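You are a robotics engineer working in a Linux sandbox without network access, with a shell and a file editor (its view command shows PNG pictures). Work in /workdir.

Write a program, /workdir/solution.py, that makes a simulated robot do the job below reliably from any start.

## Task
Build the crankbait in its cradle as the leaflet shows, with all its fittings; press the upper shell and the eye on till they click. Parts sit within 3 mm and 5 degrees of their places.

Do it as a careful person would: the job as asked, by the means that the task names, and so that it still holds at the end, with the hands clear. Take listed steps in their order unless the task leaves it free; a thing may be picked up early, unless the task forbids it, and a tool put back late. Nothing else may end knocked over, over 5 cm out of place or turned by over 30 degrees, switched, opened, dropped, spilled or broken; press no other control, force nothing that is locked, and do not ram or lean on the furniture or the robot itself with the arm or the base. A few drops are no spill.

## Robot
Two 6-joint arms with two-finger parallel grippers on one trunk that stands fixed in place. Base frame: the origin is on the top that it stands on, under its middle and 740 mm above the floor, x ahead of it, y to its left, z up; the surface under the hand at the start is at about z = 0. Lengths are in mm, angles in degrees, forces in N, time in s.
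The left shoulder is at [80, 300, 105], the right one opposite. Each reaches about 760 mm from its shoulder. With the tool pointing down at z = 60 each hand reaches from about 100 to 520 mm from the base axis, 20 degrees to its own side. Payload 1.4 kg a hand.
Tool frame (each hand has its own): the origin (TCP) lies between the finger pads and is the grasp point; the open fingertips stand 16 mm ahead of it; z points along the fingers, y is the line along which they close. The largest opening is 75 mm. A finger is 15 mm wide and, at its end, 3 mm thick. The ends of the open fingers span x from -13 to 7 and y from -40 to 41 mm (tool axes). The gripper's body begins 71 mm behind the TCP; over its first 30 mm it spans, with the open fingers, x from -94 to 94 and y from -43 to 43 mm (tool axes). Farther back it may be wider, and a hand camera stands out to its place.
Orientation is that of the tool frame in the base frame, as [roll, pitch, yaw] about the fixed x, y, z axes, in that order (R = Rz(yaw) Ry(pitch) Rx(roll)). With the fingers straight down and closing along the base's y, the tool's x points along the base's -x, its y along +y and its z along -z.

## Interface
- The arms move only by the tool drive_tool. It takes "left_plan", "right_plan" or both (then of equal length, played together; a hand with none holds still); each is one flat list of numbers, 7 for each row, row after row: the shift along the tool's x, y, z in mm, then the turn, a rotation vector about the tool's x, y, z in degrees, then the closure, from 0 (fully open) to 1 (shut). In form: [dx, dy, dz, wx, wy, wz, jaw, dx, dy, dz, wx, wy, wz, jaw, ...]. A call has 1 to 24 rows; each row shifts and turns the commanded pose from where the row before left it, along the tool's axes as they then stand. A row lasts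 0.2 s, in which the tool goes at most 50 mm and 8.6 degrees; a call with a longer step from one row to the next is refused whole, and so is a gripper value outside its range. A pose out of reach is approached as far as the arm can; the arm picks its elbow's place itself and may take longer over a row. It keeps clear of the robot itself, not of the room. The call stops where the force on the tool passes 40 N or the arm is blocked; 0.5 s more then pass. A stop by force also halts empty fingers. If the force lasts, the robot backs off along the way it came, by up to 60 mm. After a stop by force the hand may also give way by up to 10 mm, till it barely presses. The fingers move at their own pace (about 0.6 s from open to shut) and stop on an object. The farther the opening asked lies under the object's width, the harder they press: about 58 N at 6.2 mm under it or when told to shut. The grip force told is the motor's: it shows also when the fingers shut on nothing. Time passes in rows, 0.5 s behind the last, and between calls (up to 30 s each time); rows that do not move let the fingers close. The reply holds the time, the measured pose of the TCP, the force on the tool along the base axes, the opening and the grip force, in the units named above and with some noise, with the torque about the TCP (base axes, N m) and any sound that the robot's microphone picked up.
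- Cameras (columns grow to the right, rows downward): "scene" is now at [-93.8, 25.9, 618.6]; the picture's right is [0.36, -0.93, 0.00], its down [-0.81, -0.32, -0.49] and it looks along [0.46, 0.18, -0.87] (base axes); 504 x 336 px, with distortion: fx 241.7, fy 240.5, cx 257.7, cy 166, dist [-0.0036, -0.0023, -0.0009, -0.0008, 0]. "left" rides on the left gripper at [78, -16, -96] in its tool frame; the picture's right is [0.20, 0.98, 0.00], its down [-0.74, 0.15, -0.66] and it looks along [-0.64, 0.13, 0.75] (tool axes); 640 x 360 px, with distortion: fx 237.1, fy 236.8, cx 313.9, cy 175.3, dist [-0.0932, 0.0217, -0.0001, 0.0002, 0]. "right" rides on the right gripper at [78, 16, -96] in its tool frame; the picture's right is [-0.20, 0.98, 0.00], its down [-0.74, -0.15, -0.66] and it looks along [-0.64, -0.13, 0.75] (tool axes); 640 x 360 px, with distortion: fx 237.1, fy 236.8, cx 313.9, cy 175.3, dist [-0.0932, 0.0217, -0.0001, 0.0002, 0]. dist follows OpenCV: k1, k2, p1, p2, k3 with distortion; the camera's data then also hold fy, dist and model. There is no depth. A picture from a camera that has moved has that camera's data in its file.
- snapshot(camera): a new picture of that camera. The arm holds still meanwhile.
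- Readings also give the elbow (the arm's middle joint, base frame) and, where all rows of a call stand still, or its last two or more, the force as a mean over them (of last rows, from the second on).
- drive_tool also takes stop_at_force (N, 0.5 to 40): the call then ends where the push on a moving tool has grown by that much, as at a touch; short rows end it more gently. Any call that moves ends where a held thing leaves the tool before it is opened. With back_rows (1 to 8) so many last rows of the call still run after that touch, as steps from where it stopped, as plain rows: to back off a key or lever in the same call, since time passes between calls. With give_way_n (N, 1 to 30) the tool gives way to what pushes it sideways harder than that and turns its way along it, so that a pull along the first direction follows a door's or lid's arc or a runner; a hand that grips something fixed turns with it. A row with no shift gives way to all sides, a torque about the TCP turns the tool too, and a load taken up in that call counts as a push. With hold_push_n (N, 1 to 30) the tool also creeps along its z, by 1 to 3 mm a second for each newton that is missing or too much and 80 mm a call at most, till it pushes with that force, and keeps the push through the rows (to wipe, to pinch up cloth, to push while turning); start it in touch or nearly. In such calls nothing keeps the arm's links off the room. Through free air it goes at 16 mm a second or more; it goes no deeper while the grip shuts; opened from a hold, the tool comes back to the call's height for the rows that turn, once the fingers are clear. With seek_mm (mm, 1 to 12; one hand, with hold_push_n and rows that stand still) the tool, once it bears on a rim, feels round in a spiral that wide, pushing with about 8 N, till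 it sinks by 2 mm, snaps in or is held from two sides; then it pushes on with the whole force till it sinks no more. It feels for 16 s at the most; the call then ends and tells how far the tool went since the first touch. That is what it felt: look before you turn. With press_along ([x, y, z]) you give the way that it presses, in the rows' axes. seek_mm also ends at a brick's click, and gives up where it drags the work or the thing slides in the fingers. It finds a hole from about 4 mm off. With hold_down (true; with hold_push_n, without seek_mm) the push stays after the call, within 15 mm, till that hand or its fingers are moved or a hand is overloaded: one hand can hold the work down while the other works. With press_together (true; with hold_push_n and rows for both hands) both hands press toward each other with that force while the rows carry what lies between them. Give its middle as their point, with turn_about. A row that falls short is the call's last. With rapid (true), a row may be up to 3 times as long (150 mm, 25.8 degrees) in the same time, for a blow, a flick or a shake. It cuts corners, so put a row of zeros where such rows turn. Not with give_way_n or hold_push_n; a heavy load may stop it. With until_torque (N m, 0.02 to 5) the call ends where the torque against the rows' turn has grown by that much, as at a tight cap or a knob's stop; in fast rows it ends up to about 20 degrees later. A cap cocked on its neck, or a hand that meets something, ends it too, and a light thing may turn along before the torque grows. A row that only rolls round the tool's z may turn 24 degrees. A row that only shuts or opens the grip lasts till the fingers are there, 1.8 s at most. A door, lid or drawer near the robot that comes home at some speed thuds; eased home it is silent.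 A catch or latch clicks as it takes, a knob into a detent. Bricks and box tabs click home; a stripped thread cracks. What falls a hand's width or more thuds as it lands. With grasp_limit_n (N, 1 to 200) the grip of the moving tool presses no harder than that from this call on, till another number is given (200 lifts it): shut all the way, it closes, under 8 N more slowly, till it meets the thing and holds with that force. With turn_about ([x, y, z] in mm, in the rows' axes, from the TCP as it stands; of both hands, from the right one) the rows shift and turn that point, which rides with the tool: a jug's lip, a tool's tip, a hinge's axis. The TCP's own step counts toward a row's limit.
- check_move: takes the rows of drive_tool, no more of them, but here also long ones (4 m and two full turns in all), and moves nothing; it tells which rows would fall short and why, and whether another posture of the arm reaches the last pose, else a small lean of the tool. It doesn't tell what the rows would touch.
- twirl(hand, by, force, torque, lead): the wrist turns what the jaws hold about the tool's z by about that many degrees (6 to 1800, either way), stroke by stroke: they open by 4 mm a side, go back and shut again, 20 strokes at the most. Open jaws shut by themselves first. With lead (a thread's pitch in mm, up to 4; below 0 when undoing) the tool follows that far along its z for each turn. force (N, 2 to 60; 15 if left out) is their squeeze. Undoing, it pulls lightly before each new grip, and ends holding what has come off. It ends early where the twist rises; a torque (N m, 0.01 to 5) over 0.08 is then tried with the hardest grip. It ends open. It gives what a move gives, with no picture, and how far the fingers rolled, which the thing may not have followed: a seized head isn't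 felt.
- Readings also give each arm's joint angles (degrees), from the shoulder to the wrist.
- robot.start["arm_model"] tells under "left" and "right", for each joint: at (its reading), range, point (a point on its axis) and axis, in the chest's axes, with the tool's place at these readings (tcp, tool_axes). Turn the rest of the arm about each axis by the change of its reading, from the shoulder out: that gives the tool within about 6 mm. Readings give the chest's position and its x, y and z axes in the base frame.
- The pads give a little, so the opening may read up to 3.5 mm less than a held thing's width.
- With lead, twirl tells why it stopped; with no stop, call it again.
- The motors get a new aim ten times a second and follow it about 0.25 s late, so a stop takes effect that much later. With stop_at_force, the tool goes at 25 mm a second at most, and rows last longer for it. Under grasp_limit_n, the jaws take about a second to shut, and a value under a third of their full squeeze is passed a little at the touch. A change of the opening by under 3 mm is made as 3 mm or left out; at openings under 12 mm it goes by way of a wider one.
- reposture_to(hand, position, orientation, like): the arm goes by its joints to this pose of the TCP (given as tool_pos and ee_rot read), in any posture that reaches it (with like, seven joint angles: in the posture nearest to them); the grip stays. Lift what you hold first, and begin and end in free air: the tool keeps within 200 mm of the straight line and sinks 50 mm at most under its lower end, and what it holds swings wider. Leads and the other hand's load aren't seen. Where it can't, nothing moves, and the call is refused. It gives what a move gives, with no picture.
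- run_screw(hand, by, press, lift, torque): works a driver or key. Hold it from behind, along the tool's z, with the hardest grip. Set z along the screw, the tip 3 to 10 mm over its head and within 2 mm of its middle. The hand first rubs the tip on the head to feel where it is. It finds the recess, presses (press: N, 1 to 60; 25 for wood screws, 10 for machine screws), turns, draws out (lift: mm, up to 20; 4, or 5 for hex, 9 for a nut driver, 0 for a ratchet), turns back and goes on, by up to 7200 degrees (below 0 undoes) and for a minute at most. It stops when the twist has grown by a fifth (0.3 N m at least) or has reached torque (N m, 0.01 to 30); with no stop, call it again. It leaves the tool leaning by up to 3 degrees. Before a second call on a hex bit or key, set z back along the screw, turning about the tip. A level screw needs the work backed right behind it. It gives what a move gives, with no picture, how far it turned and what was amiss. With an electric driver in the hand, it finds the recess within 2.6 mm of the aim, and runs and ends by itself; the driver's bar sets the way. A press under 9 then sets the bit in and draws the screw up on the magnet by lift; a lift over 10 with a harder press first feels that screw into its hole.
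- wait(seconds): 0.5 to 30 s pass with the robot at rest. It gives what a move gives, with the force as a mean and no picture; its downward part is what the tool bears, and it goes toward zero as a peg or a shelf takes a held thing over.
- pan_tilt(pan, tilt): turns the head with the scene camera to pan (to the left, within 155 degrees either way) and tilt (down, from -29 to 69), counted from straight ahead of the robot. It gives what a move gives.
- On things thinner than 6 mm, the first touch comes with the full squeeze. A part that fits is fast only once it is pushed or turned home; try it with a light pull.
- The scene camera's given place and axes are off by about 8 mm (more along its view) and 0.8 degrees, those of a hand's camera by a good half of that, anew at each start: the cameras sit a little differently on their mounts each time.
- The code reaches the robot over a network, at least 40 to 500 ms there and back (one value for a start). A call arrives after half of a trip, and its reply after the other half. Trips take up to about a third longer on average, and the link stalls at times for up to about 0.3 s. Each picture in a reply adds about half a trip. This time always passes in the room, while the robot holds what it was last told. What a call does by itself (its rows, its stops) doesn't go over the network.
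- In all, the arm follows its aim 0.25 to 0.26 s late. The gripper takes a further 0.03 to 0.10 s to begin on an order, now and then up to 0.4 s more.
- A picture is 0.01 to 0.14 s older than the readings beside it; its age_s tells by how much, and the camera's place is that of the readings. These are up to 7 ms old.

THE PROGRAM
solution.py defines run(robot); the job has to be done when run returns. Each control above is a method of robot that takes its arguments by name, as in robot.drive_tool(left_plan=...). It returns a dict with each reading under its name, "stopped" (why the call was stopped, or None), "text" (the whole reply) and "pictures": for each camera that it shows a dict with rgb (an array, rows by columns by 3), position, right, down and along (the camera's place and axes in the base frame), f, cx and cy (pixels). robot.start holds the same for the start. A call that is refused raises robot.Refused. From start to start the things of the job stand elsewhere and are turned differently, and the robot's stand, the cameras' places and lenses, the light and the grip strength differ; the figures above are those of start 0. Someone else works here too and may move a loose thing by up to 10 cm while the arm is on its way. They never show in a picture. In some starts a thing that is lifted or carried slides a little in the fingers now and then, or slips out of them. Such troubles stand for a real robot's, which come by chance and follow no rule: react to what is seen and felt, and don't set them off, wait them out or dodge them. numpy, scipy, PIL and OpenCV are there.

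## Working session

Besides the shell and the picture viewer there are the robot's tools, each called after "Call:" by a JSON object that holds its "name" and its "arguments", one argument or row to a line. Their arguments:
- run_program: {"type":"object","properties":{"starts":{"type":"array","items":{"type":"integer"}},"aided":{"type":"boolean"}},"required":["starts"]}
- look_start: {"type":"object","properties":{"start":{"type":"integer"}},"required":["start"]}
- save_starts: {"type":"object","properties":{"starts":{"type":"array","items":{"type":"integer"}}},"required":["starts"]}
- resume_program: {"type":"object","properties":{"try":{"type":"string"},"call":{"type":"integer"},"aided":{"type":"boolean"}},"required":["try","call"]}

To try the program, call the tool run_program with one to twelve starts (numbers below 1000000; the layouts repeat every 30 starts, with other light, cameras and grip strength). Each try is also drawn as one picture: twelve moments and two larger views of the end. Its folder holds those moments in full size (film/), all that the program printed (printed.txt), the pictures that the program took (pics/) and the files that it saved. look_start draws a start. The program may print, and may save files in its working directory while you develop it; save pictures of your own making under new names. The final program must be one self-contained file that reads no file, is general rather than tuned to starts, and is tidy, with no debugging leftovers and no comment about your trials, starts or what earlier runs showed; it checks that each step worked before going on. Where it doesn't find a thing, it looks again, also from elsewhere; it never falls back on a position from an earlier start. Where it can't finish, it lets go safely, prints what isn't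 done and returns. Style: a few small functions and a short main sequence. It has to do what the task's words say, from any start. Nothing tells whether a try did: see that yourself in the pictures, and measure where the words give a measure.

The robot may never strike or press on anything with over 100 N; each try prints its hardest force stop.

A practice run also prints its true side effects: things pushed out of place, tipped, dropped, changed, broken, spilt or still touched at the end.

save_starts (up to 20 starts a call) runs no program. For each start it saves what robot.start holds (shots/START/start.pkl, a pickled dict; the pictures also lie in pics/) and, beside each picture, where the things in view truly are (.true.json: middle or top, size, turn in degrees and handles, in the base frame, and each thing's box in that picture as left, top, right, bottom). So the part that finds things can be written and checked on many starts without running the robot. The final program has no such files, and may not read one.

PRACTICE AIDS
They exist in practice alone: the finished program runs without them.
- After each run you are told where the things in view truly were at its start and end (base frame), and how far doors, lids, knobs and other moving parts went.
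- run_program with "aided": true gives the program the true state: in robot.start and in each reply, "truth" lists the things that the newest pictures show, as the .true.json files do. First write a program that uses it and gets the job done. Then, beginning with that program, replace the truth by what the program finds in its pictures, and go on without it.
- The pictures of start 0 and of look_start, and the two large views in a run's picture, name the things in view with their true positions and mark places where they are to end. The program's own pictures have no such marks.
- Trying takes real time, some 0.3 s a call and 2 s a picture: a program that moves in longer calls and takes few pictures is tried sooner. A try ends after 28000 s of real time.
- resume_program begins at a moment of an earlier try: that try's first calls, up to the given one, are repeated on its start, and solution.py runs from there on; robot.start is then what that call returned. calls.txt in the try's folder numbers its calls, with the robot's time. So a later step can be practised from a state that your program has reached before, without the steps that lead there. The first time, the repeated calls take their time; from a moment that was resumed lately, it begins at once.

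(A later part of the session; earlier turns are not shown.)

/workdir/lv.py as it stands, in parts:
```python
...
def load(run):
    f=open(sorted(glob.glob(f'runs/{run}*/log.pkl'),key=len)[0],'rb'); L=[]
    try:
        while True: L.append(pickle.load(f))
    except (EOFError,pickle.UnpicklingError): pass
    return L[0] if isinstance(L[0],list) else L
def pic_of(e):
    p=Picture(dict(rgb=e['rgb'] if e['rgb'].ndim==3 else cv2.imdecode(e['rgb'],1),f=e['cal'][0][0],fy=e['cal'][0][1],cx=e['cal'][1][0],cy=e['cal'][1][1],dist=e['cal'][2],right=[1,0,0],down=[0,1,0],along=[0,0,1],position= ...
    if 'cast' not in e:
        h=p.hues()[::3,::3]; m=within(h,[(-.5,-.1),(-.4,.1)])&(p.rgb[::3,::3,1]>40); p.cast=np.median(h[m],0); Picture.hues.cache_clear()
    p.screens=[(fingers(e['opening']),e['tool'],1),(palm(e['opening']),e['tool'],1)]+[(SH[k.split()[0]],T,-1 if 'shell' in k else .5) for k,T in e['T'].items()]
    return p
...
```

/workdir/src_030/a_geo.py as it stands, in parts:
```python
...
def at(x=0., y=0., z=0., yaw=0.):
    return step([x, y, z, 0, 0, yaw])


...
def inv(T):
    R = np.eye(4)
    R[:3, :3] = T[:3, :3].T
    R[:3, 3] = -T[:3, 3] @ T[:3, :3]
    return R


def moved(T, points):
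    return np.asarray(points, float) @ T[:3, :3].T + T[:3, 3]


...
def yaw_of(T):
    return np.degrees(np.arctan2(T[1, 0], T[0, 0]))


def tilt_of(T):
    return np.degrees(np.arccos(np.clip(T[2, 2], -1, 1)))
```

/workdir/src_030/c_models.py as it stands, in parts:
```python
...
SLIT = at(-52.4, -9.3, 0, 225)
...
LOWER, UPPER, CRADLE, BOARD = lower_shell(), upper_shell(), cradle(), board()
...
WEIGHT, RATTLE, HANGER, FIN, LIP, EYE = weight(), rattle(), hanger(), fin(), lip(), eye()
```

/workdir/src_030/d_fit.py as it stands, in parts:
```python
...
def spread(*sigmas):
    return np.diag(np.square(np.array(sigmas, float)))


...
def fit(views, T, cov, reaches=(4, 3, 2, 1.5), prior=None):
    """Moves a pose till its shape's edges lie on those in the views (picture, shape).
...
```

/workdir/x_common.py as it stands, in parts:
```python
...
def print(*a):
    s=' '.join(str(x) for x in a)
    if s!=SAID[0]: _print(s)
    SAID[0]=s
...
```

```bash
cd /workdir && cat src/d_fit.py; cat src/b_shape.py; cat x_common.py | head -80
```

```text
# ---------------------------------------------------------------- fitting shapes to pictures

GLARE = 5


class Picture:
    """A picture, where its camera stood, and what stands in the way in it."""

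    def __init__(self, data, camera=None, cast=(0, 0)):
        self.rgb = data['rgb']
        self.focal = np.array([data['f'], data.get('fy', data['f'])])
        self.centre = np.array([data['cx'], data['cy']])
        self.lens = np.array(data.get('dist', np.zeros(5)), float)
        self.size = np.array(self.rgb.shape[1::-1])
        told = frame([data['right'], data['down'], data['along']], data['position'])
        self.camera = told if camera is None else camera
        self.cast, self.screens, self.above = cast, [], None

    @functools.lru_cache(2)
    def hues(self):
        """Each pixel's colour, counted from the cast: the colour in which its camera shows the mat."""
        red, green, blue = cv2.split(np.log(cv2.GaussianBlur(np.float32(self.rgb), (0, 0), .7) + 8))
        hue = cv2.merge([red - green, blue - green]) - np.float32(self.cast)
        hue[self.rgb[..., 1] > 238] = GLARE
        return hue

    @functools.lru_cache(4)
    def image(self, kind, soft=0):
        """The image to look for edges in: softened by so much, or else in linear light.

        Steel is told by its hue alone, and what is glossy and yellow gets its colour back where it glares.
        """
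        image = np.float32(self.rgb)
        if kind == 'steel':
            image[:] = np.interp(self.hues()[..., 1:], (0, .2), (180, 220))
        elif kind == 'glossy':
            glare = grown(np.interp(image[..., 1], (225, 242), (0, 1)), 1)
            image[..., 2] *= cv2.GaussianBlur(1 - glare, (0, 0), .7)
        return cv2.GaussianBlur(image, (0, 0), soft) if soft else cv2.pow(image / 255, 2.2)

    def likeness(self, shape, T, shifts=np.zeros((1, 2))):
        """The share of a shape that has its colour, at each shift.

        A tipped mirror has any, unless it is seen edge-on. So has what is glossy when it is seen head-on.
        The eye, lying face down, must show no trace of a pupil, and a hanger in its recess none of the shell.
        """
        face_down, squarely = shape.colour is YELLOW and T[2, 2] < -.9, unit(self.eye - T[:3, 3]) @ T[:3, 2]
        points = moved(T, level(circle(0, 0, 1.2), 0) if face_down else shape.facing(T[2, :3]).inner)
        uv = self.pixels(points[self.shows(points, but=shape)])
        if shape.mirror and tilt_of(T) > 25:
            return np.full(len(shifts), float(squarely > .6))
        glaring = min(squarely, T[2, 2]) > .95 if shape.colour is YELLOW else abs(squarely) > .975
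        if shape.colour is None or len(uv) < 5 or glaring and shape.kind == 'glossy':
            return np.ones(len(shifts))
        share = within(sample(self.hues(), uv[:, None] + shifts), shape.colour).mean(0)
        return share ** (8 if face_down or shape is HANGER.sunk else 1)

    @property
    def eye(self):
        return self.camera[:3, 3]

    def pixels(self, points):
        p = moved(inv(self.camera), points)
        depth = np.maximum(p[..., 2], 1e-3)
        x, y = np.clip(p[..., 0] / depth, -3, 3), np.clip(p[..., 1] / depth, -3, 3)
        k1, k2, p1, p2, _ = self.lens
        r = x * x + y * y
        grow = 1 + k1 * r + k2 * r * r
        return np.stack([x * grow + 2 * p1 * x * y + p2 * (r + 2 * x * x),
                         y * grow + 2 * p2 * x * y + p1 * (r + 2 * y * y)], -1) * self.focal + self.centre

    def rays(self, pixels):
        K = np.diag([*self.focal, 1.])
        K[:2, 2] = self.centre
        flat = cv2.undistortPointsIter(np.array(pixels, float).reshape(-1, 1, 2), K, self.lens,
                                       None, None, (3, 30, 1e-6))[:, 0]
        return unit(np.c_[flat, np.ones(len(flat))] @ self.camera[:3, :3].T)

    def shows(self, points, but=None, border=4):
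        """Which points are in the frame and behind none of the screens."""
        uv = self.pixels(points)
        seen = ((uv > border) & (uv < self.size - 1 - border)).all(1)
        for shape, T, margin in self.screens:
            if shape is not but:
                seen &= ~shape.hides(moved(inv(T), self.eye), moved(inv(T), points), margin)
        return seen

    def edges(self, shape, T):
        """A shape's visible edges: their points on it, pixels, normals and tints."""
        points, ways, tints = shape.facing(T[2, :3]).edges(moved(inv(T), self.eye))
        k = self.shows(moved(T, points), but=shape)
        uv = self.pixels(moved(T, points[k]))
        way = unit(self.pixels(moved(T, points[k] + .1 * ways[k])) - uv)
        return points[k], uv, np.c_[-way[:, 1], way[:, 0]], tints[k]


def within(hue, colour):
    """Which hues are of a colour; glare passes for that of a metal."""
    glare = (colour in (GREY, BRASS)) & (abs(hue[..., 1] - GLARE) < 3)
    return (cv2.inRange(hue, *np.transpose(colour)) > 0) | glare


def grown(image, radius):
    return cv2.dilate(image, cv2.getStructuringElement(cv2.MORPH_ELLIPSE, (2 * radius + 1,) * 2))


def sample(image, uv, how=cv2.INTER_LINEAR):
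    return cv2.remap(image, np.ascontiguousarray(uv, np.float32), None, how, borderMode=cv2.BORDER_REPLICATE)


def contrast(slope, tints):
    """The strength of colour slopes (edge, place, colour) of the kind that the tints ask."""
    strength, free = (slope @ np.float32(unit(tints))[..., None])[..., 0], ~tints.any(1)
    strength[free] = np.sqrt(slope[free] ** 2 @ np.ones(3, np.float32))
    return strength


def find_edges(image, uv, normals, tints, reach):
    """How far along each normal the edge truly lies, and how much to trust that."""
    s = np.arange(-reach - 3, reach + 3.01, .25)
    line = uv[:, None] + s[:, None] * normals[:, None]
    aside = normals[:, None, ::-1] * [.6, -.6]
    light = sum(sample(image, line + k * aside, cv2.INTER_CUBIC) for k in (-1, 0, 1)) / 3
    shade = np.maximum(light, 1e-6) ** (1 / 2.2) * 255
    strength = contrast(4 * gaussian_filter1d(shade, 2, axis=1, order=1), tints)
    peak = (strength >= np.roll(strength, 1, 1)) & (strength >= np.roll(strength, -1, 1)) & (abs(s) <= reach)
    rank = np.sqrt(np.maximum(strength, 0)) * np.exp(-.7 * (s / reach) ** 2) * peak
    k, rows = rank.argmax(1), np.arange(len(uv))
    slope = gaussian_filter1d(light, 2, axis=1, order=1)
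    inside = shade[rows, np.maximum(k - 8, 0)] + 10
    kind = np.where(tints.any(1)[:, None], tints / inside ** 1.2, slope[rows, k])
    slope = np.maximum(np.einsum('ijk,ik->ij', slope, kind), 0) + 1e-15
    offset = s[k]
    for _ in range(4):
        weight = slope * np.exp(-.5 * (s - offset[:, None]) ** 2)
        offset = weight @ s / weight.sum(1)
    trust = np.clip((strength[rows, k] - 2.5) / 8, 0, 1) * peak[rows, k] * (abs(offset - s[k]) < 1)
    glare = ((shade.min(2) > 250) & (abs(s - offset[:, None]) < 2)).any(1)
    return offset, trust * np.where(glare, .45, 1)


class Fit:
    """A pose, the share of the edges that bear it out, and how well it is known."""

    def __init__(self, T, score=0., count=0, cov=None):
        self.T, self.score, self.count, self.cov = T, score, count, cov


def best(fits):
    return max(fits, key=lambda found: found.score, default=Fit(None))


def spread(*sigmas):
    return np.diag(np.square(np.array(sigmas, float)))


def upright(T, *sigmas):
    """A spread along the base's axes, told in the axes of a pose."""
    R = block_diag(T[:3, :3], T[:3, :3])
    return R.T @ spread(*sigmas) @ R


def fit(views, T, cov, reaches=(4, 3, 2, 1.5), prior=None):
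    """Moves a pose till its shape's edges lie on those in the views (picture, shape).

    One more unknown for each view takes up that all edges may seem a little too far out.
    """
    prior = T if prior is None else prior
    blur, bleeds = views[0][1].blur, np.eye(len(views))
    firmness = np.linalg.inv(block_diag(cov, views[0][1].bleed ** 2 * bleeds))
    for reach in reaches:
        J, miss, trust = [np.zeros((0, len(firmness)))], [[]], [[]]
        for (picture, shape), bleed in zip(views, bleeds):
            points, uv, normals, tints = picture.edges(shape, T)
            if len(points):
                offset, weight = find_edges(picture.image(shape.kind), uv, normals, tints, reach + blur - 1)
                nudged = picture.pixels(moved(T, points[:, None] + .01 * np.eye(3)))
                pull = np.einsum('ijk,ik->ij', nudged - uv[:, None], normals) / .01
                J.append(np.c_[pull, np.radians(np.cross(points, pull)), np.tile(bleed, (len(uv), 1))])
                miss.append(offset)
                trust.append(weight)
        J, miss, trust = np.vstack(J), np.concatenate(miss), np.concatenate(trust)
        off, change = np.r_[unstep(inv(prior) @ T), 0 * bleeds[0]], np.zeros(len(firmness))
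        for width in blur * np.geomspace(reach, max(.3, reach / 5), 5):
            weight = trust / (1 + ((miss - J @ change) / width) ** 2) ** 2 / (.4 * blur ** 2) ** 2
            H = J.T @ (weight[:, None] * J) + firmness
            change = np.linalg.solve(H, J.T @ (weight * miss) - firmness @ off)
        T = T @ step(change[:6])
    agree = np.minimum(1, 2 * trust) * np.exp(-((miss - J @ change) / (.8 * blur)) ** 4)
    colour = min(1, 6 / blur ** 2 * max(picture.likeness(shape, T)[0] for picture, shape in views))
    return Fit(T, colour * agree.sum() / max(len(agree), views[0][1].least), len(agree), np.linalg.inv(H)[:6, :6])


def slide(picture, shape, T, reach):
    """The best shift of a shape across the picture, up to a reach in pixels: (score, pose)."""
    points, uv, normals, tints = picture.edges(shape, T)
    if len(points) < 10:
        return 0., T
    k = np.linspace(0, len(points) - 1, min(len(points), 120)).astype(int)
    uv, normals, tints = uv[k], normals[k], tints[k]
    stride = 1 if reach < 16 else 2
    s = np.arange(-reach, reach + 1, stride)
    shifts = np.stack(np.meshgrid(s, s), -1).reshape(-1, 2)
    soft = picture.image(shape.kind, .5 + .6 * stride)
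    outer, inner = (sample(soft, np.float32(uv + side * normals)[:, None] + np.float32(shifts)) for side in (1, -1))
    score = np.tanh(contrast(outer - inner, tints) / 14).mean(0) - .05 * (shifts ** 2).sum(1) / reach ** 2
    score += .8 * np.minimum(picture.likeness(shape, T, shifts), .25)
    a, b = picture.rays([uv.mean(0), uv.mean(0) + shifts[score.argmax()]])
    return score.max(), at(*picture.eye) @ turn(*np.degrees(np.cross(a, b))) @ at(*-picture.eye) @ T


def locate(picture, shape, guesses, cov, reach):
    """The best fit of a shape near any of the guessed poses, with a spread in its own axes or sigmas in the base's."""
    slid = sorted(((*slide(picture, shape, T, reach), T) for T in guesses), key=lambda s: -s[0])
    fits = [Fit(guesses[0], cov=np.eye(6))]
    for _, T, guess in slid[:3]:
        found = fit([(picture, shape)], T, cov if np.ndim(cov) == 2 else upright(guess, *cov), (6, 4, 3, 2, 1.5), guess)
        if found.T[2, :3] @ guess[2, :3] > .93:
            fits.append(found)
    return best(fits)

# ---------------------------------------------------------------- shapes

def level(outline, z):
    return np.c_[np.array(outline, float), np.full(len(outline), z)]


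def closed(outline, z):
    return level([*outline, outline[0]], z)


def prism(outline, low, high):
    return np.vstack([level(outline, low), level(outline, high)])


def box(x0, x1, y0, y1):
    return [(x0, y0), (x1, y0), (x1, y1), (x0, y1)]


def circle(x, y, radius, n=16):
    a = np.arange(n) * 2 * np.pi / n
    return np.c_[x + radius * np.cos(a), y + radius * np.sin(a)]


def lathe(*rings):
    return np.vstack([level(circle(0, 0, radius, 24), z) for radius, z in rings])


def along(starts, ends, gap):
    """Points about a gap apart on the given segments, with their directions."""
    count = np.maximum(1, np.round(norm(ends - starts, axis=1) / gap)).astype(int)
    k = np.repeat(np.arange(len(count)), count)
    part = (np.arange(len(k)) - (np.cumsum(count) - count)[k] + .5) / count[k]
    return starts[k] + part[:, None] * (ends - starts)[k], unit(ends - starts)[k]


class Shape:
    """Convex solids, and lines drawn on them.

    A tint is the change of colour across an edge, from the inside outward or
    from the left of a line to its right; all zero if it may be any. Supports
    are further solids whose own edges are not looked for. Loose and sunk are the
    shapes that show of it on the table and in its seat.
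    """
    blur, least, sure, mirror = 1, 15, .45, False

    def __init__(self, colour, solids, tint=None, lines=(), gap=1., supports=()):
        self.solids, self.supports = [np.array(s, float) for s in solids], list(supports)
        self.faces = [np.unique(ConvexHull(s).equations.round(6), axis=0) for s in self.solids]
        self.balls = [(s.mean(0), norm(s - s.mean(0), axis=1).max()) for s in self.solids]
        self.colour, self.tint, self.gap, self.loose, self.sunk = colour, tint, gap, self, self
        self.kind = 'steel' if self.blur > 1 else 'glossy' if colour in (BRASS, YELLOW) else 'plain'
        self.bleed = .55 if colour in (GREY, BRASS) and gap < 1 else .15
        bulk = self.supports[:1] or self.solids
        inner = np.vstack([solid.mean(0) + k * (solid - solid.mean(0)) for solid in bulk for k in (.75, .45)])
        self.inner = inner[::len(inner) // 50 + 1]
        self.corners = np.vstack(self.solids + self.supports)
        self.middle, self.marks = (self.corners.min(0) + self.corners.max(0)) / 2, []
        for line, line_tint in lines:
            points, ways = along(line[:-1], line[1:], gap)
            self.marks.append((points, ways, np.tile(line_tint, (len(points), 1))))

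    def hides(self, eye, points, margin=0., short=.6):
        """Which of the points have this shape between them and the eye."""
        hidden, rays = np.zeros(len(points), bool), points - eye
        length = norm(rays, axis=1)
        for faces, (centre, radius) in zip(self.faces, self.balls):
            toward = centre - eye
            near = toward @ toward - (rays @ toward / length) ** 2 < (radius + 2 * abs(margin)) ** 2
            if near.any():
                rate = rays[near] @ faces[:, :3].T + 1e-9
                meet = (margin - faces[:, 3] - faces[:, :3] @ eye) / rate
                enter, leave = np.where(rate < 0, meet, 0).max(1), np.where(rate > 0, meet, np.inf).min(1)
                hidden[near] |= enter < np.minimum(leave, 1 - short / length[near])
        return hidden

    def facing(self, up):
        return self

    def edges(self, eye):
        """Points, directions and tints of the edges that show from the eye."""
        found = [(p[k], w[k], t[k]) for p, w, t in self.marks for k in [~self.hides(eye, p)]]
        for solid in self.solids if self.tint is not None else ():
            ahead = unit(solid.mean(0) - eye)
            side = unit(np.cross(ahead, [.31, .53, .79]))
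            flat = (solid - eye) @ np.c_[side, np.cross(side, ahead)] / ((solid - eye) @ ahead)[:, None]
            rim = solid[cv2.convexHull(flat.astype(np.float32), returnPoints=False).ravel()]
            points, ways = along(rim, np.roll(rim, -1, 0), self.gap)
            outside = points + .3 * unit(np.cross(points - eye, ways))
            k = ~self.hides(eye, outside, short=-1000)
            found.append((points[k], ways[k], np.tile(self.tint, (k.sum(), 1))))
        return [np.vstack(column) for column in zip(*found)]


class Steel(Shape):
    """A polished solid: its sides mirror the ground, and only what faces up shows grey, with a soft edge."""
    blur = 2

    def facing(self, up):
        heights = self.corners @ up
        return Shape(self.colour, [self.corners[heights > heights.max() - 4]], self.tint, gap=self.gap)


class Brass(Shape):
    """A polished slug: seen end-on, it mirrors the camera's light, and only that bright disc shows."""

    def __init__(self, *args, ends, **options):
        super().__init__(*args, **options)
        self.discs = Shape(None, self.solids, lines=[(end, (-1, -1, 0)) for end in ends])

    def edges(self, eye):
        return self.discs.edges(eye) if abs(unit(eye)[2]) > .975 else super().edges(eye)


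import pickle, time, traceback, sys
np.set_printoptions(precision=1,suppress=True,linewidth=200)
CAP=900; TAG=['']; PEND=[]; OUT=[]; SAID=['']
_print=print
def print(*a):
    s=' '.join(str(x) for x in a)
    if s!=SAID[0]: _print(s)
    SAID[0]=s
def log(e,keep=False):
    if not OUT: OUT.append(open('log.pkl','wb'))
    PEND.append(e)
    while len(PEND)>12: pickle.dump(PEND.pop(0),OUT[0])
    OUT[0].flush()
def dump():
    while PEND: pickle.dump(PEND.pop(0),OUT[0])
    OUT[0].flush()
class Cap(Exception): pass
class Spy:
    """counts calls, keeps texts and truth"""
    def __init__(s,robot,n=0): s.robot,s.start,s.n,s.truth,s.Refused=robot,robot.start,n,[],robot.Refused
    def __getattr__(s,name):
        if name.startswith('__'): raise AttributeError(name)
        def call(**kw):
            if s.n>=CAP: raise Cap()
            r=getattr(s.robot,name)(**kw); s.n+=1
            if name=='snapshot': s.truth=r.get('truth') or []
            else: s.last=r
            log(dict(kind=name,n=s.n,tag=TAG[0],kw=kw,where=sys._getframe(2).f_code.co_name+'<'+sys._getframe(3).f_code.co_name,r={k:v for k,v in r.items() if k not in('pictures','truth')}))
            if r.get('stopped') or 'heard' in r['text']: print('  #%d'%s.n,str(r.get('stopped') or '')[17:60],*[l[:50] for l in r['text'].split('\n') if 'heard' in l])
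            return r
        return call
def note_(bench,text): log(dict(kind='note',n=bench.robot.n,tag=TAG[0],text=text))
_look=Bench.look
def _logged(bench,arm):
    p=_look(bench,arm)
    e=dict(kind='look',n=bench.robot.n,tag=TAG[0],where=sys._getframe(1).f_code.co_name+'<'+sys._getframe(2).f_code.co_name+'<'+sys._getframe(3).f_code.co_name,side=arm.side,rgb=cv2.imencode('.png',p.rgb)[1],cal=(p.focal,p.centre,p.lens),cast=p.cast,camera=p.camera,tool=arm.T,q=arm.q,aim=arm.aim+arm.trim,opening=arm.opening,push=bench.robot.last[arm.side+'_contact_force'][2],
        T={t.name:t.T for t in bench.known()},seen=[t.name for t in bench.things if t.seen],truth=bench.robot.truth,fits=[],grip=arm.load.grip.T if arm.load else None)
    log(e); p.fits=e['fits']; return p
Bench.look=_logged
_locate=locate; _fit=fit
WSUNK,RSUNK,WLOOSE,EYEL,RLOOSE=WEIGHT.sunk,RATTLE.sunk,WEIGHT.loose,EYE.loose,RATTLE.loose
def note(picture,shape,f,guess):
    if hasattr(picture,'fits'): picture.fits.append(([k for k,v in globals().items() if v is shape][:1],f.T,f.score,f.count,guess))
    return f
def locate(picture,shape,guesses,cov,*a,**k): return note(picture,shape,_locate(picture,shape,guesses,cov,*a,**k),guesses[0])
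def fit(views,T,*a,**k):
    f=_fit(views,T,*a,**k)
    return note(*views[-1],f,T) if sys._getframe(1).f_code.co_name in('track','seated') else f
_advance=advance; _run=run
def advance(bench,part):
    if TAG[0]!=part.name: _print('#%d'%bench.robot.n,part.name,end='; ')
    TAG[0]=part.name; _advance(bench,part)
def spied(name,show):
    f=globals()[name]
    def g(bench,*a):
        r=f(bench,*a); t=show(r,*a); note_(bench,name+' '+t)
        if r is not None and not r: _print(name[:4]+'-',end=' ')
        return r
    globals()[name]=g
for _n in('hook_in','work_in'): spied(_n,lambda r,arm,part,seat,*_: '%s %s q %s'%(bool(r),seat.T[:3,:3].T@seat.miss(),arm.q.round()))
spied('seated',lambda r,part: str(r)); spied('press',lambda r,part,spot: '%s %s'%(r,spot))
spied('set_down',lambda r,*a: _print('aside',end=' ') or '')
def run(robot):
    robot=Spy(robot); log(dict(kind='start',n=-1,tag='',start=robot.start))
    try: _run(robot)
    except Cap: print('cap')
    except Exception: print(traceback.format_exc()[-700:])
spied('rake',lambda r,*a: _print('rake',end=' ') or '')
spied('let_down',lambda r,*a: _print('let_down',end=' ') or '')
```

View /workdir/runs/030_start205/film.png

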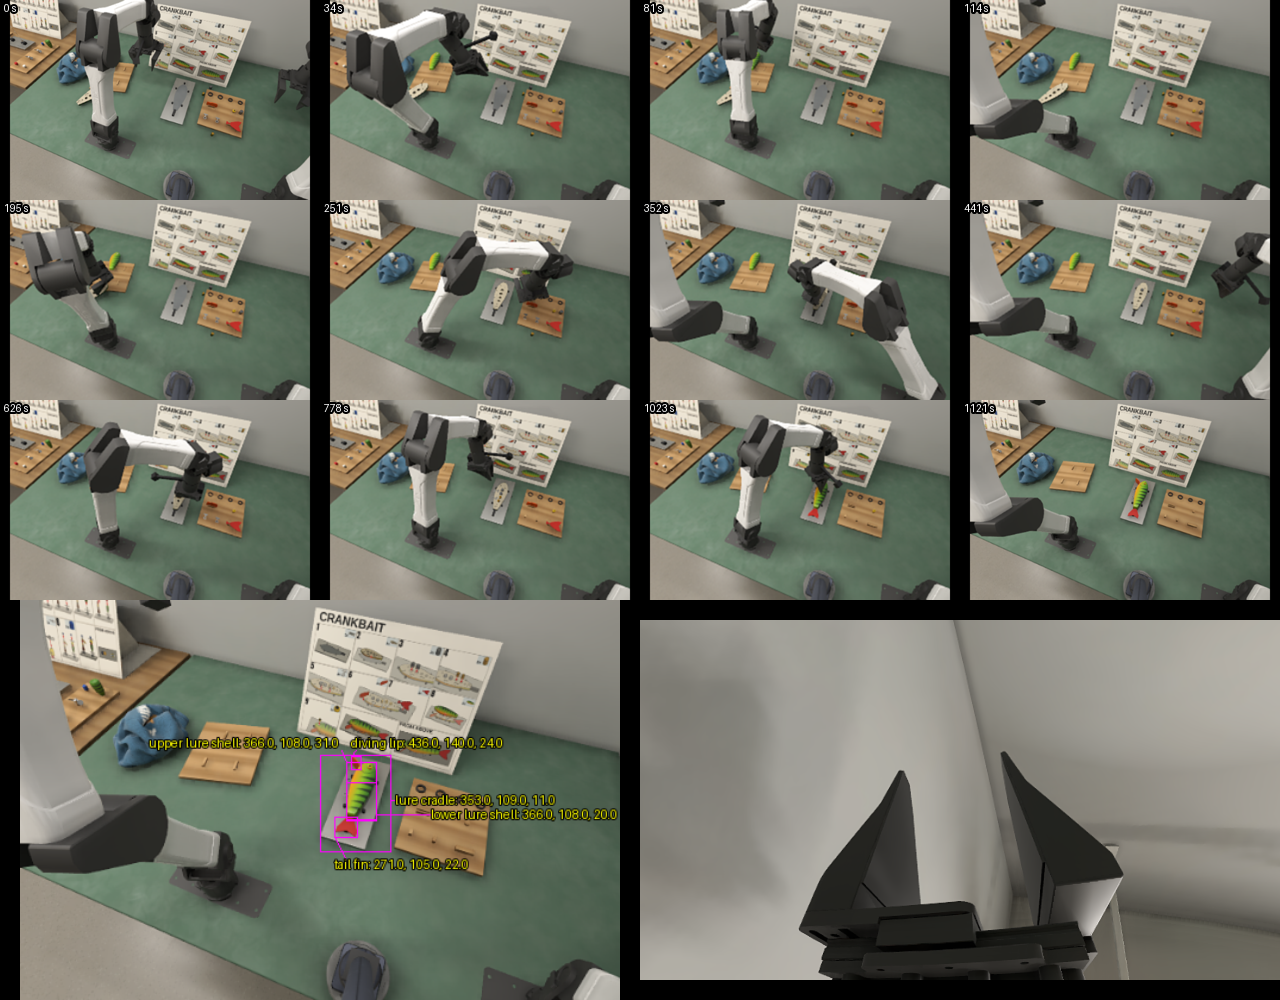

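```bash
cd /workdir && python lv.py 029_start127 430 700 | tail -40
```

```text
#444 upper shell view<examine<find l tip [332.  315.1  99.6] o54.6 F0.4  fit [338.  334.7  16.1] y80.8 t10.8 s0.94 n354 true [328, 336, 24] y81 t10
#447 upper shell refit<close_in<pick l tip [334.2 317.1  59.8] o66.8 F1.9 c fit [337.6 333.4  15.6] y80.6 t11.4 s0.96 n364 true [328, 336, 24] y81 t10
#449 upper shell refit<close_in<pick l tip [333.2 315.5  41.1] o66.8 F-0.1 c fit [337.9 333.2  15.4] y80.5 t11.1 s0.95 n364 true [328, 336, 24] y81 t10
#456 upper shell pick<advance<advance l tip [332.6 315.4  19.6] o53.0 F6.7 c 
#458 upper shell track<pick<advance l tip [333.  315.6  56.8] o53.0 F0.9 c fit [336.9 333.6  52.8] y80.1 t10.6 s0.94 n349 true [328, 337, 60] y81 t9
#460 upper shell track<hover<insert l tip [253.5 181.5  63.9] o53.0 F-2.4 cb fit [271.5 182.   60.1] y1.6 t0.5 s0.86 n351 true [264, 184, 67] y2 t1
#462 upper shell track<watch<line_up l tip [254.8 182.2  41.9] o53.0 F-1.7 c fit [273.  182.3  38.1] y0.9 t0.7 s0.86 n351 true [265, 185, 45] y2 t1
#464 upper shell track<watch<line_up l tip [254.  182.7  41.1] o53.0 F-0.3 c fit [272.1 183.   37.2] y1.2 t0.1 s0.88 n351 true [264, 185, 45] y2 t1
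#467 upper shell track<watch<work_in l tip [250.  182.4  37.5] o53.0 F2.0 c fit [267.9 182.7  33.3] y1.3 t1.1 s0.90 n349 true [260, 185, 41] y2 t1
  >> work_in False [-4.5 -0.1  9.8] q [ 21.  11. 113.  70.  83.  23.]
#471 upper shell track<hover<insert l tip [256.2 181.4  69.8] o53.0 F0.3 cb fit [274.1 181.8  66.2] y1.4 t0.4 s0.86 n353 true [266, 184, 73] y2 t1
#473 upper shell track<watch<line_up l tip [255.4 182.9  41.3] o52.8 F-1.2 c fit [273.4 183.   37.4] y0.7 t0.5 s0.86 n350 true [266, 186, 45] y1 t1
#476 upper shell track<watch<work_in l tip [255.3 183.2  32.7] o52.8 F-0.1 c fit [273.4 183.4  28.8] y1.1 t0.3 s0.88 n347 true [266, 186, 36] y2 t1
#478 upper shell track<watch<work_in l tip [253.9 182.8  29.7] o52.8 F0.3 c fit [271.9 183.   25.8] y1.1 t0.3 s0.93 n348 true [264, 186, 33] y2 t1
  >> work_in True [-0.9  0.1  1.8] q [ 21.  12. 114.  68.  83.  23.]
#483 upper shell view<seated<g l tip [276.3 181.8 106.6] o65.0 F-0.5 cb 
#485 upper shell view<seated<g l tip [370.3 208.8  75.4] o65.0 F-1.2 c fit [271.4 183.5  25.2] y1.2 t0.2 s0.81 n696 true [264, 186, 32] y2 t0
  >> seated True
#488 upper shell hover<press<g l tip [273.4 178.7  73.8] o0.0 F-0.9 cb 
#490 upper shell push_home<press<g l tip [267.7 181.   49. ] o0.0 F0.3 cb 
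  >> press True (0, 0)
#497 eye refit<close_in<pick r tip [ 310.4 -202.8   61.3] o22.9 F0.8 b fit [ 308.8 -201.    18. ] y-122.6 t0.0 s0.98 n98 true [305, -199, 22] y-122 t0
#499 eye refit<close_in<pick r tip [ 307.2 -195.8   41.2] o22.9 F-0.5 b fit [ 308.9 -201.2   18. ] y-122.3 t0.0 s0.94 n98 true [305, -199, 22] y-122 t0
#502 eye pick<advance<advance r tip [ 307.9 -196.8   21.8] o10.7 F0.3 b 
#504 eye track<pick<advance r tip [ 308.7 -196.8   57.5] o10.7 F0.3 b fit [ 308.6 -201.    53.8] y-92.2 t0.1 s0.97 n56 true [305, -199, 58] y-122 t0
#506 eye track<hover<insert r tip [209.7 188.2  83.4] o10.7 F-0.2 cu fit [212.5 185.9  80. ] y-43.1 t4.6 s0.76 n60 true [206, 187, 84] y-73 t2
#509 eye watch<line_up<work_in r tip [209.3 189.9  45.2] o10.7 F0.0 cu 
#511 eye watch<line_up<work_in r tip [207.7 190.4  47.5] o10.7 F0.1 c 
#514 eye watch<line_up<work_in r tip [209.3 190.6  48.9] o10.7 F-1.2 cu 
#516 eye watch<line_up<work_in r tip [209.1 191.2  45.5] o10.7 F1.2 cu 
#519 eye watch<work_in<g r tip [209.5 191.3  42.7] o10.7 F-1.0 cu 
#521 eye watch<work_in<g r tip [208.6 192.1  41.4] o10.7 F0.7 cu 
  >> work_in True [ 0.9 -0.5  3.7] q [ 62.  46.  61.  67.  69. 111.]
#526 eye view<seated<g r tip [185.7 100.8  69.2] o22.6 F0.8 cu 
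#530 eye view<seated<g l tip [190.  167.7  67.9] o0.0 F1.7 cbu fit [211.6 189.   37.4] y-1.3 t5.1 s0.62 n209 true [205, 191, 41] y-76 t0
  >> seated True
#533 eye hover<press<g l tip [205.5 186.   75.5] o0.0 F-2.3 cbu 
#534 eye press<g<<genexpr> l tip [205.7 186.   75.5] o0.0 F-2.3 cbu 
#536 eye push_home<press<g l tip [206.7 190.   50.5] o0.0 F-0.6 cbu 
  >> press True (0, 0)
29:ctx7: run 019 (12 starts, 85 min, 3 OOM-killed: keep <250MB/proc). someone moves the CRADLE too. told camera place has a constant world offset (~1mm) -> LS fix. after hold_push the command STAYS deep (0.9 N/mm). slips ~5%/pick, slides 7-9deg. iv.py RUN a b = belief vs truth; hv.py zoom; rp.py replay/profile
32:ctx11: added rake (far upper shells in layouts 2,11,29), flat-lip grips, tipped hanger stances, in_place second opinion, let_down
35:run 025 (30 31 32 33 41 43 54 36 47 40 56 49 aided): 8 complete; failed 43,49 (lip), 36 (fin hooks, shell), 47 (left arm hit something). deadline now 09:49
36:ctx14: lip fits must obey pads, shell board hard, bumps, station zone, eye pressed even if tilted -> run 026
```

```bash
cd /workdir && cat > t46.py <<'E'
from lv import *
import multiprocessing as mp
np.set_printoptions(precision=1,suppress=True,linewidth=220,sign=' ')
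def relt(e):
    g=lambda n:[t for t in e['truth'] if t['name']==n]
    lip,lo=g('diving lip'),g('upper lure shell')
    if not(lip and lo): return None
    T=at(*lo[0]['centre'][:2],0,lo[0]['yaw'])@SLIT
    p=moved(inv(T),lip[0]['centre']); y=(lip[0]['yaw']-yaw_of(T)+90)%180-90
    return np.array([p[0]-24,p[1],y])
def one(d):
    try: L=load(d[5:])
    except Exception: return []
    looks=[e for e in L if e['kind']=='look']; out=[]
    for tag in('upper shell','eye'):
        es=[e for e in looks if e['tag']==tag and 'view<seated' in e['where']][-2:]
        if len(es)<2 or es[1]['n']-es[0]['n']>8: continue
        t=[x for x in map(relt,es) if x is not None]
        if not t: continue
        ps=[pic_of(e) for e in es]; U=es[-1]['T']['upper shell']
        sh=fit([(p,UPPER) for p in ps],U,spread(1.5,1.5,2,2,2,2))
        seat=at(*sh.T[:2,3],U[2,3],yaw_of(sh.T))@SLIT
        f=fit([(p,LIP) for p in ps],seat@at(2),spread(2.5,1.5,1,2,2,4),(6,4,3,2,1.5))
        R=inv(seat)@f.T; m=moved(R,LIP.middle)-LIP.middle
        R2=inv(U@SLIT)@f.T; m2=moved(R2,LIP.middle)-LIP.middle
        out.append((d[5:8]+d[14:],tag,t[-1],np.r_[m[:2],yaw_of(R)],np.r_[m2[:2],yaw_of(R2)],m[2],tilt_of(R),sh.score,f.score,f.count))
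    return out
rows=sum(mp.Pool(2).map(one,sorted(glob.glob('runs/02[6789]_start*'))),[])
for tag in('upper shell','eye'):
    R=[r for r in rows if r[1]==tag]
    for r in R: print('%-7s'%r[0],r[2],r[3],r[4],'z%.1f t%.1f s%.2f %.2f n%d'%r[5:])
    for k in(3,4):
        D=np.array([r[k]-r[2] for r in R]); print(tag,k,D.mean(0),D.std(0))
E
time python t46.py
```

```text
02634   [-0.1  0.4 -1. ] [ 0.3  0.3 -0.3] [ 0.2  0.5 -0.2] z0.3 t0.5 s0.86 0.75 n141
02638   [ 1.4  0.5  1. ] [ 1.   0.8  0.1] [ 0.7  1.2 -0.2] z1.0 t2.7 s0.86 0.76 n235
02639   [ 0.3  0.9  0. ] [ 1.4  0.2  0.4] [ 1.8  0.4  0.2] z-1.4 t1.8 s0.71 0.64 n110
02644   [ 2.9 -0.5  0. ] [ 2.8  0.5  0.2] [ 2.2  0.1 -0.1] z-0.2 t0.4 s0.82 0.83 n104
02646   [ 0.8 -0.6  0. ] [ 0.6 -0.4 -0.2] [ 0.6 -0.3 -0. ] z-0.1 t1.4 s0.78 0.65 n96
02648   [ 1.  -0.8  0. ] [ 1.3 -0.8 -0.1] [ 0.8 -1.  -0.2] z-0.4 t0.6 s0.78 0.90 n213
02652   [ 1.6 -0.4 -1. ] [ 0.5 -0.1 -0.2] [ 0.7 -0.4 -0.4] z0.4 t0.3 s0.87 0.78 n188
02666   [ 3.6  0.4  1. ] [ 3.3  0.8  1.3] [ 2.6 -0.3  1.1] z-0.1 t0.4 s0.87 0.65 n171
02673   [ 1.9  0.6  2. ] [ 2.   0.4  1.3] [ 3.  -0.2  1.3] z-0.6 t1.8 s0.79 0.62 n109
02677   [ 2.6 -0.9  0. ] [ 1.3 -0.6 -0.1] [ 0.3  0.3 -0.3] z0.5 t0.3 s0.87 0.72 n93
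02679   [ 0.7  0.5  0. ] [-4.8 -6.3 -1.8] [-5.  -3.9 -1. ] z0.3 t1.1 s0.51 0.82 n172
027102  [-0.3  0.2 -1. ] [ 0.1 -0.9 -1.9] [ 0.9 -1.6 -1.6] z-0.2 t3.1 s0.80 0.86 n110
027105  [ 0.7  0.2  1. ] [ 0.5 -0.9  0.3] [ 1.3 -0.9 -0. ] z-1.2 t0.3 s0.78 0.79 n257
027106  [ 0.6  0.   1. ] [ 0.7 -0.3  0.4] [ 0.9 -0.3  0.5] z0.2 t0.7 s0.82 0.49 n115
027111  [ 0.3  0.8  0. ] [-0.2  0.2 -0.7] [ 0.3 -0.5 -0.9] z0.0 t0.2 s0.83 0.74 n140
027113  [ 0.6 -0.2 -1. ] [ 2.3 -2.  -1.9] [ 2.  -0.9 -1.2] z1.0 t15.4 s0.56 0.46 n177
027115  [ 0.2  0.   0. ] [ 0.3  0.4  0.1] [ 0.5  0.   0.3] z-0.2 t0.7 s0.86 0.69 n176
027117  [ 1.   0.3  0. ] [ 1.5 -0.1 -0.3] [ 1.  -0.6 -1.2] z0.0 t0.4 s0.85 0.71 n132
027118  [ 0.6 -1.1 -1. ] [ 0.3  1.4 -1.5] [ 0.5  0.8 -1.9] z1.4 t6.5 s0.87 0.54 n266
027119  [ 1.4 -0.9  0. ] [ 0.5 -1.4 -0.9] [ 0.1 -0.3 -0.9] z0.4 t0.9 s0.78 0.74 n201
02795   [-0.1  0.3 -2. ] [-0.5 -0.3 -2.8] [-0.2 -0.8 -2.7] z0.5 t0.6 s0.82 0.73 n174
02797   [-0.   0.5  0. ] [ 0.1  0.3  0.1] [ 0.2 -0.2  0.1] z-0.0 t0.4 s0.80 0.82 n122
02798   [ 1.4  0.5  1. ] [ 0.9 -0.4  0.6] [ 0.6  0.3  0.6] z0.4 t1.0 s0.83 0.74 n216
028120  [ 0.9  0.7  0. ] [ 0.9 -0.1 -0.7] [ 1.6 -0.6 -0.8] z-0.4 t0.6 s0.84 0.70 n105
028121  [ 0.8 -0.3 -1. ] [ 2.2 -0.2 -1.2] [ 2.  -1.1 -1.5] z-0.6 t0.5 s0.85 0.72 n108
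028122  [ 1.3  0.4  0. ] [ 1.3  0.8  1. ] [ 1.2 -0.3  0.6] z0.2 t4.9 s0.74 0.72 n122
028123  [ 1.3 -0.6  0. ] [ 1.   0.6  0.6] [ 1.9 -0.1 -0. ] z0.4 t0.5 s0.81 0.72 n114
028127  [ 3.3  1.7  1. ] [ 2.8  0.4  0.4] [ 2.8 -0.4  0.2] z0.1 t0.5 s0.81 0.75 n147
028130  [ 1.9  0.5 -1. ] [ 1.9 -0.7 -0.9] [ 2.1 -0.4 -1. ] z-0.0 t0.8 s0.87 0.77 n168
028132  [ 0.7  0.4  0. ] [ 0.5  0.4  0.3] [ 0.7 -0.4  0.4] z-0.1 t0.0 s0.82 0.72 n60
028133  [ 0.9  0.5  1. ] [ 1.1  0.8 -0.5] [ 1.8  0.2 -0.5] z0.1 t2.4 s0.83 0.73 n138
028135  [ 0.7  0.2  0. ] [ 1.4  0.1  0.2] [ 0.1  0.  -0.1] z-0.3 t0.3 s0.84 0.78 n217
028144  [ 1.6 -1.   0. ] [ 1.4 -2.1  0.3] [ 0.8 -1.4  0.1] z-1.0 t3.3 s0.79 0.70 n222
028146  [ 1.8 -0.3  0. ] [ 1.8 -0.8 -0. ] [ 1.5 -1.1 -0. ] z-0.3 t0.3 s0.83 0.71 n116
029127  [ 1.3 -0.9  0. ] [ 1.9 -0.2 -0.2] [ 1.9 -1.1 -0.1] z-0.1 t0.2 s0.81 0.76 n117
029131  [ 0.4 -1.1 -1. ] [-0.7 -0.8 -1.5] [ 0.4 -1.  -1.5] z0.3 t0.4 s0.86 0.79 n189
029154  [-0.3 -0.9 -2. ] [-0.  -0.1 -1.9] [-0.1 -1.1 -2.2] z0.3 t0.5 s0.80 0.78 n202
029156  [ 1.2  1.4 -1. ] [ 0.7  1.  -1. ] [-0.  -1.3 -1.3] z0.1 t0.6 s0.83 0.72 n209
029159  [ 0.5 -0.1  0. ] [ 0.5  0.3 -0. ] [ 0.8  0.3 -0. ] z-0.1 t0.1 s0.82 0.66 n113
029164  [ 0.1  0.6 -1. ] [ 0.6  0.9 -0.3] [ 0.2 -0.7 -0.9] z0.0 t0.8 s0.82 0.68 n125
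029167  [ 1.8 -1.6 -1. ] [ 2.2 -0.8 -0.3] [ 1.2 -1.3 -1.1] z-0.7 t1.5 s0.84 0.77 n90
029168  [ 1.  -0.8  0. ] [ 1.4  0.1  0.3] [ 0.5  0.3 -0. ] z-0.4 t0.1 s0.78 0.79 n216
029169  [ 1.7 -0.5 -1. ] [ 1.3 -0.5 -1.2] [ 0.1 -0.6 -1.4] z0.3 t0.8 s0.81 0.87 n165
029172  [-0.6 -0.7  0. ] [-0.1  0.  -0.3] [ 0.6 -0.3 -0.5] z0.1 t0.7 s0.83 0.65 n129
029173  [-0.8 -0.2  0. ] [-0.5 -1.9 -1.4] [-0.1 -2.2 -1.4] z0.5 t8.6 s0.83 0.77 n116
029179  [ 0.4 -1.1 -1. ] [ 0.2 -1.7 -1.1] [-0.  -0.5 -1. ] z-0.3 t0.6 s0.82 0.91 n213
upper shell 3 [-0.1 -0.2 -0.2] [ 1.   1.3  0.6]
upper shell 4 [-0.1 -0.4 -0.3] [ 1.2  1.1  0.5]
02634   [ 2.2  1.2  5. ] [ 1.6  1.5  4.3] [ 1.5  1.7  4.3] z-0.1 t1.8 s0.79 0.73 n249
02638   [ 1.4  0.5 -2. ] [ 0.9  0.  -1.6] [ 0.9 -0.3 -1.8] z0.5 t0.6 s0.77 0.79 n210
02639   [ 2.   1.3  3. ] [ 1.5  0.8  2.7] [ 1.6  0.6  2.8] z0.4 t0.1 s0.80 0.67 n232
02644   [ 2.9 -0.5  0. ] [ 2.8  0.3  0.2] [ 2.7  0.4  0.1] z-0.1 t0.4 s0.89 0.73 n232
02646   [ 0.  -1.2  0. ] [ 0.5 -0.6  0.7] [ 0.4 -0.7  0.5] z-0.3 t0.3 s0.86 0.64 n227
02648   [ 1.9 -0.3  0. ] [ 0.8  1.1 -0.4] [ 0.6  1.2 -0.4] z-0.2 t7.8 s0.83 0.78 n266
02652   [ 2.2 -1.2 -1. ] [ 1.6 -1.  -0.7] [ 1.6 -0.9 -0.6] z0.1 t1.2 s0.84 0.81 n237
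02666   [ 3.7 -0.6  1. ] [ 3.3  0.4  1.8] [ 3.1 -0.1  1.6] z-0.1 t1.5 s0.74 0.68 n215
02673   [ 3.  -0.3  1. ] [ 2.3  0.   1.2] [ 2.4 -0.3  1.1] z0.5 t0.4 s0.82 0.74 n235
02677   [ 2.  -0.2  0. ] [ 1.6 -1.2 -0.8] [ 2.  -1.  -0.6] z-0.2 t0.8 s0.81 0.73 n234
02679   [ 1.4 -0.8  0. ] [ 0.8 -1.1  0.1] [ 0.8 -1.2 -0. ] z-0.2 t3.8 s0.83 0.80 n257
027102  [ 0.4 -0.5  1. ] [ 1.   0.4  1.6] [ 1.2 -0.1  1.6] z0.2 t0.5 s0.73 0.69 n229
027105  [ 0.7  0.2  1. ] [ 0.7 -0.2  0.1] [ 0.5 -0.7 -0. ] z0.6 t2.5 s0.74 0.59 n170
027106  [ 1.4 -1.4 -1. ] [ 1.2 -0.5 -0.4] [ 1.3 -0.3 -0.3] z0.1 t0.4 s0.83 0.66 n207
027111  [ 0.3  0.8  1. ] [ 0.4  0.1  1.7] [ 0.2 -0.   1.4] z-0.2 t0.5 s0.82 0.90 n256
027113  [ 1.3 -0.9 -1. ] [ 0.4 -1.  -1.7] [ 0.4 -1.3 -1.8] z0.0 t0.2 s0.83 0.75 n211
027115  [ 0.2  0.   0. ] [ 0.8  0.4 -0.3] [ 0.8  0.3 -0.3] z0.2 t1.1 s0.90 0.90 n210
027117  [ 2.5  1.1  2. ] [ 1.6  0.7  1.7] [ 1.5  0.9  1.8] z0.1 t0.2 s0.81 0.74 n230
027118  [ 1.  -0.1 -2. ] [ 0.7 -0.9 -2.2] [ 0.5 -0.8 -2. ] z-0.3 t0.2 s0.75 0.88 n197
027119  [ 1.4 -0.9  0. ] [ 1.5  0.6 -0.2] [ 1.4  0.6 -0.2] z1.4 t7.5 s0.81 0.74 n280
02795   [-0.1  0.3 -2. ] [ 0.5 -0.8 -1.9] [ 0.5 -1.  -2. ] z-0.2 t2.1 s0.80 0.72 n221
02797   [-0.3  1.   2. ] [-0.2  0.3  1.2] [-0.5  0.   1. ] z0.1 t0.7 s0.84 0.89 n246
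02798   [ 0.8 -0.7  0. ] [ 0.4 -0.6 -0.3] [ 0.4 -0.4 -0. ] z2.5 t1.2 s0.78 0.82 n215
028120  [ 3.4  0.9  1. ] [ 2.5  0.2  0.2] [ 1.9  0.   0.4] z0.3 t0.3 s0.74 0.73 n220
028121  [-0.6 -0.8  0. ] [ 0.4 -0.8 -0.4] [ 0.5 -0.7 -0.3] z-0.0 t0.4 s0.84 0.73 n231
028122  [ 1.  -0.6  0. ] [ 0.7 -0.2 -0.4] [ 0.9 -0.7 -0.5] z0.4 t0.4 s0.82 0.63 n232
028123  [ 1.3 -0.6  0. ] [ 1.7 -0.3 -0.1] [ 1.9 -0.3  0. ] z-0.0 t0.1 s0.85 0.69 n244
028127  [ 4.   0.9  1. ] [ 3.1  0.3  0.7] [ 3.9  2.9  1.9] z-0.5 t0.6 s0.76 0.86 n249
028130  [ 1.9  0.5 -1. ] [ 1.3 -1.4 -0.9] [ 1.3 -1.6 -1. ] z0.1 t1.5 s0.87 0.92 n252
028132  [ 1.1  0.1  3. ] [ 1.9  1.   3.4] [ 1.8  1.   3.4] z0.1 t0.3 s0.82 0.76 n197
028133  [ 1.9  0.6  1. ] [ 1.5 -0.1 -0. ] [ 1.8 -0.   0.1] z-0.1 t0.8 s0.83 0.82 n235
028135  [ 0.2 -2.  -3. ] [ 0.1 -0.8 -2.7] [-0.  -1.  -2.6] z0.7 t0.9 s0.80 0.78 n198
028144  [ 1.5  1.   1. ] [ 0.7  0.5  1.3] [ 0.9  1.4  1.6] z0.4 t0.4 s0.79 0.74 n232
028146  [ 2.6 -0.9  0. ] [ 2.1 -0.5  0.1] [ 1.8 -0.6 -0. ] z0.1 t0.3 s0.79 0.73 n220
029127  [ 3.6  2.   6. ] [ 3.4  1.3  5.7] [ 3.4  1.4  5.9] z0.5 t0.7 s0.84 0.88 n277
029131  [ 0.4 -1.1 -3. ] [ 0.4 -1.3 -3. ] [ 0.1 -1.6 -3. ] z0.1 t0.6 s0.79 0.68 n180
029154  [ 2.2 -0.8  0. ] [ 1.5 -0.8  0.2] [ 1.4 -1.   0.2] z0.6 t2.1 s0.79 0.81 n246
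029156  [ 0.9  0.5  4. ] [ 1.1  1.4  4.2] [ 1.1  1.   3.9] z-0.3 t1.2 s0.83 0.83 n213
029159  [ 1.4  0.1  0. ] [ 0.9 -0.3 -0.3] [ 1.  -0.3 -0.1] z0.2 t0.6 s0.80 0.65 n231
029164  [ 0.1  0.6 -1. ] [ 0.3  0.1 -0.8] [ 0.2  0.2 -0.8] z0.0 t0.5 s0.83 0.68 n231
029167  [ 2.  -0.2 -1. ] [ 1.6 -0.6 -2. ] [ 1.9 -0.7 -2. ] z-0.3 t0.2 s0.82 0.70 n241
029168  [-0.4 -0.2 -1. ] [ 1.5 -0.  -0.4] [ 1.3  0.  -0.4] z1.4 t2.8 s0.80 0.57 n240
029169  [ 1.3  0.9  1. ] [ 1.8  0.5  1.2] [ 1.8  0.5  1.2] z-0.1 t0.4 s0.79 0.78 n219
029172  [-0.4  0.7  0. ] [-0.3  0.3  0.1] [-0.3  0.5  0.2] z-0.8 t1.6 s0.85 0.70 n206
029173  [ 0.6 -0.2  0. ] [ 0.1  0.3  0.2] [ 0.4  0.2  0.4] z0.1 t0.6 s0.83 0.59 n228
029179  [ 0.4 -1.1 -2. ] [ 0.5  0.  -2.5] [ 0.5  0.1 -2.4] z-0.1 t5.5 s0.81 0.73 n257
eye 3 [-0.2  0.  -0.1] [ 0.6  0.7  0.5]
eye 4 [-0.2  0.  -0. ] [ 0.6  0.8  0.5]
real	0m16.698s
user	0m28.517s
sys	0m2.411s
```

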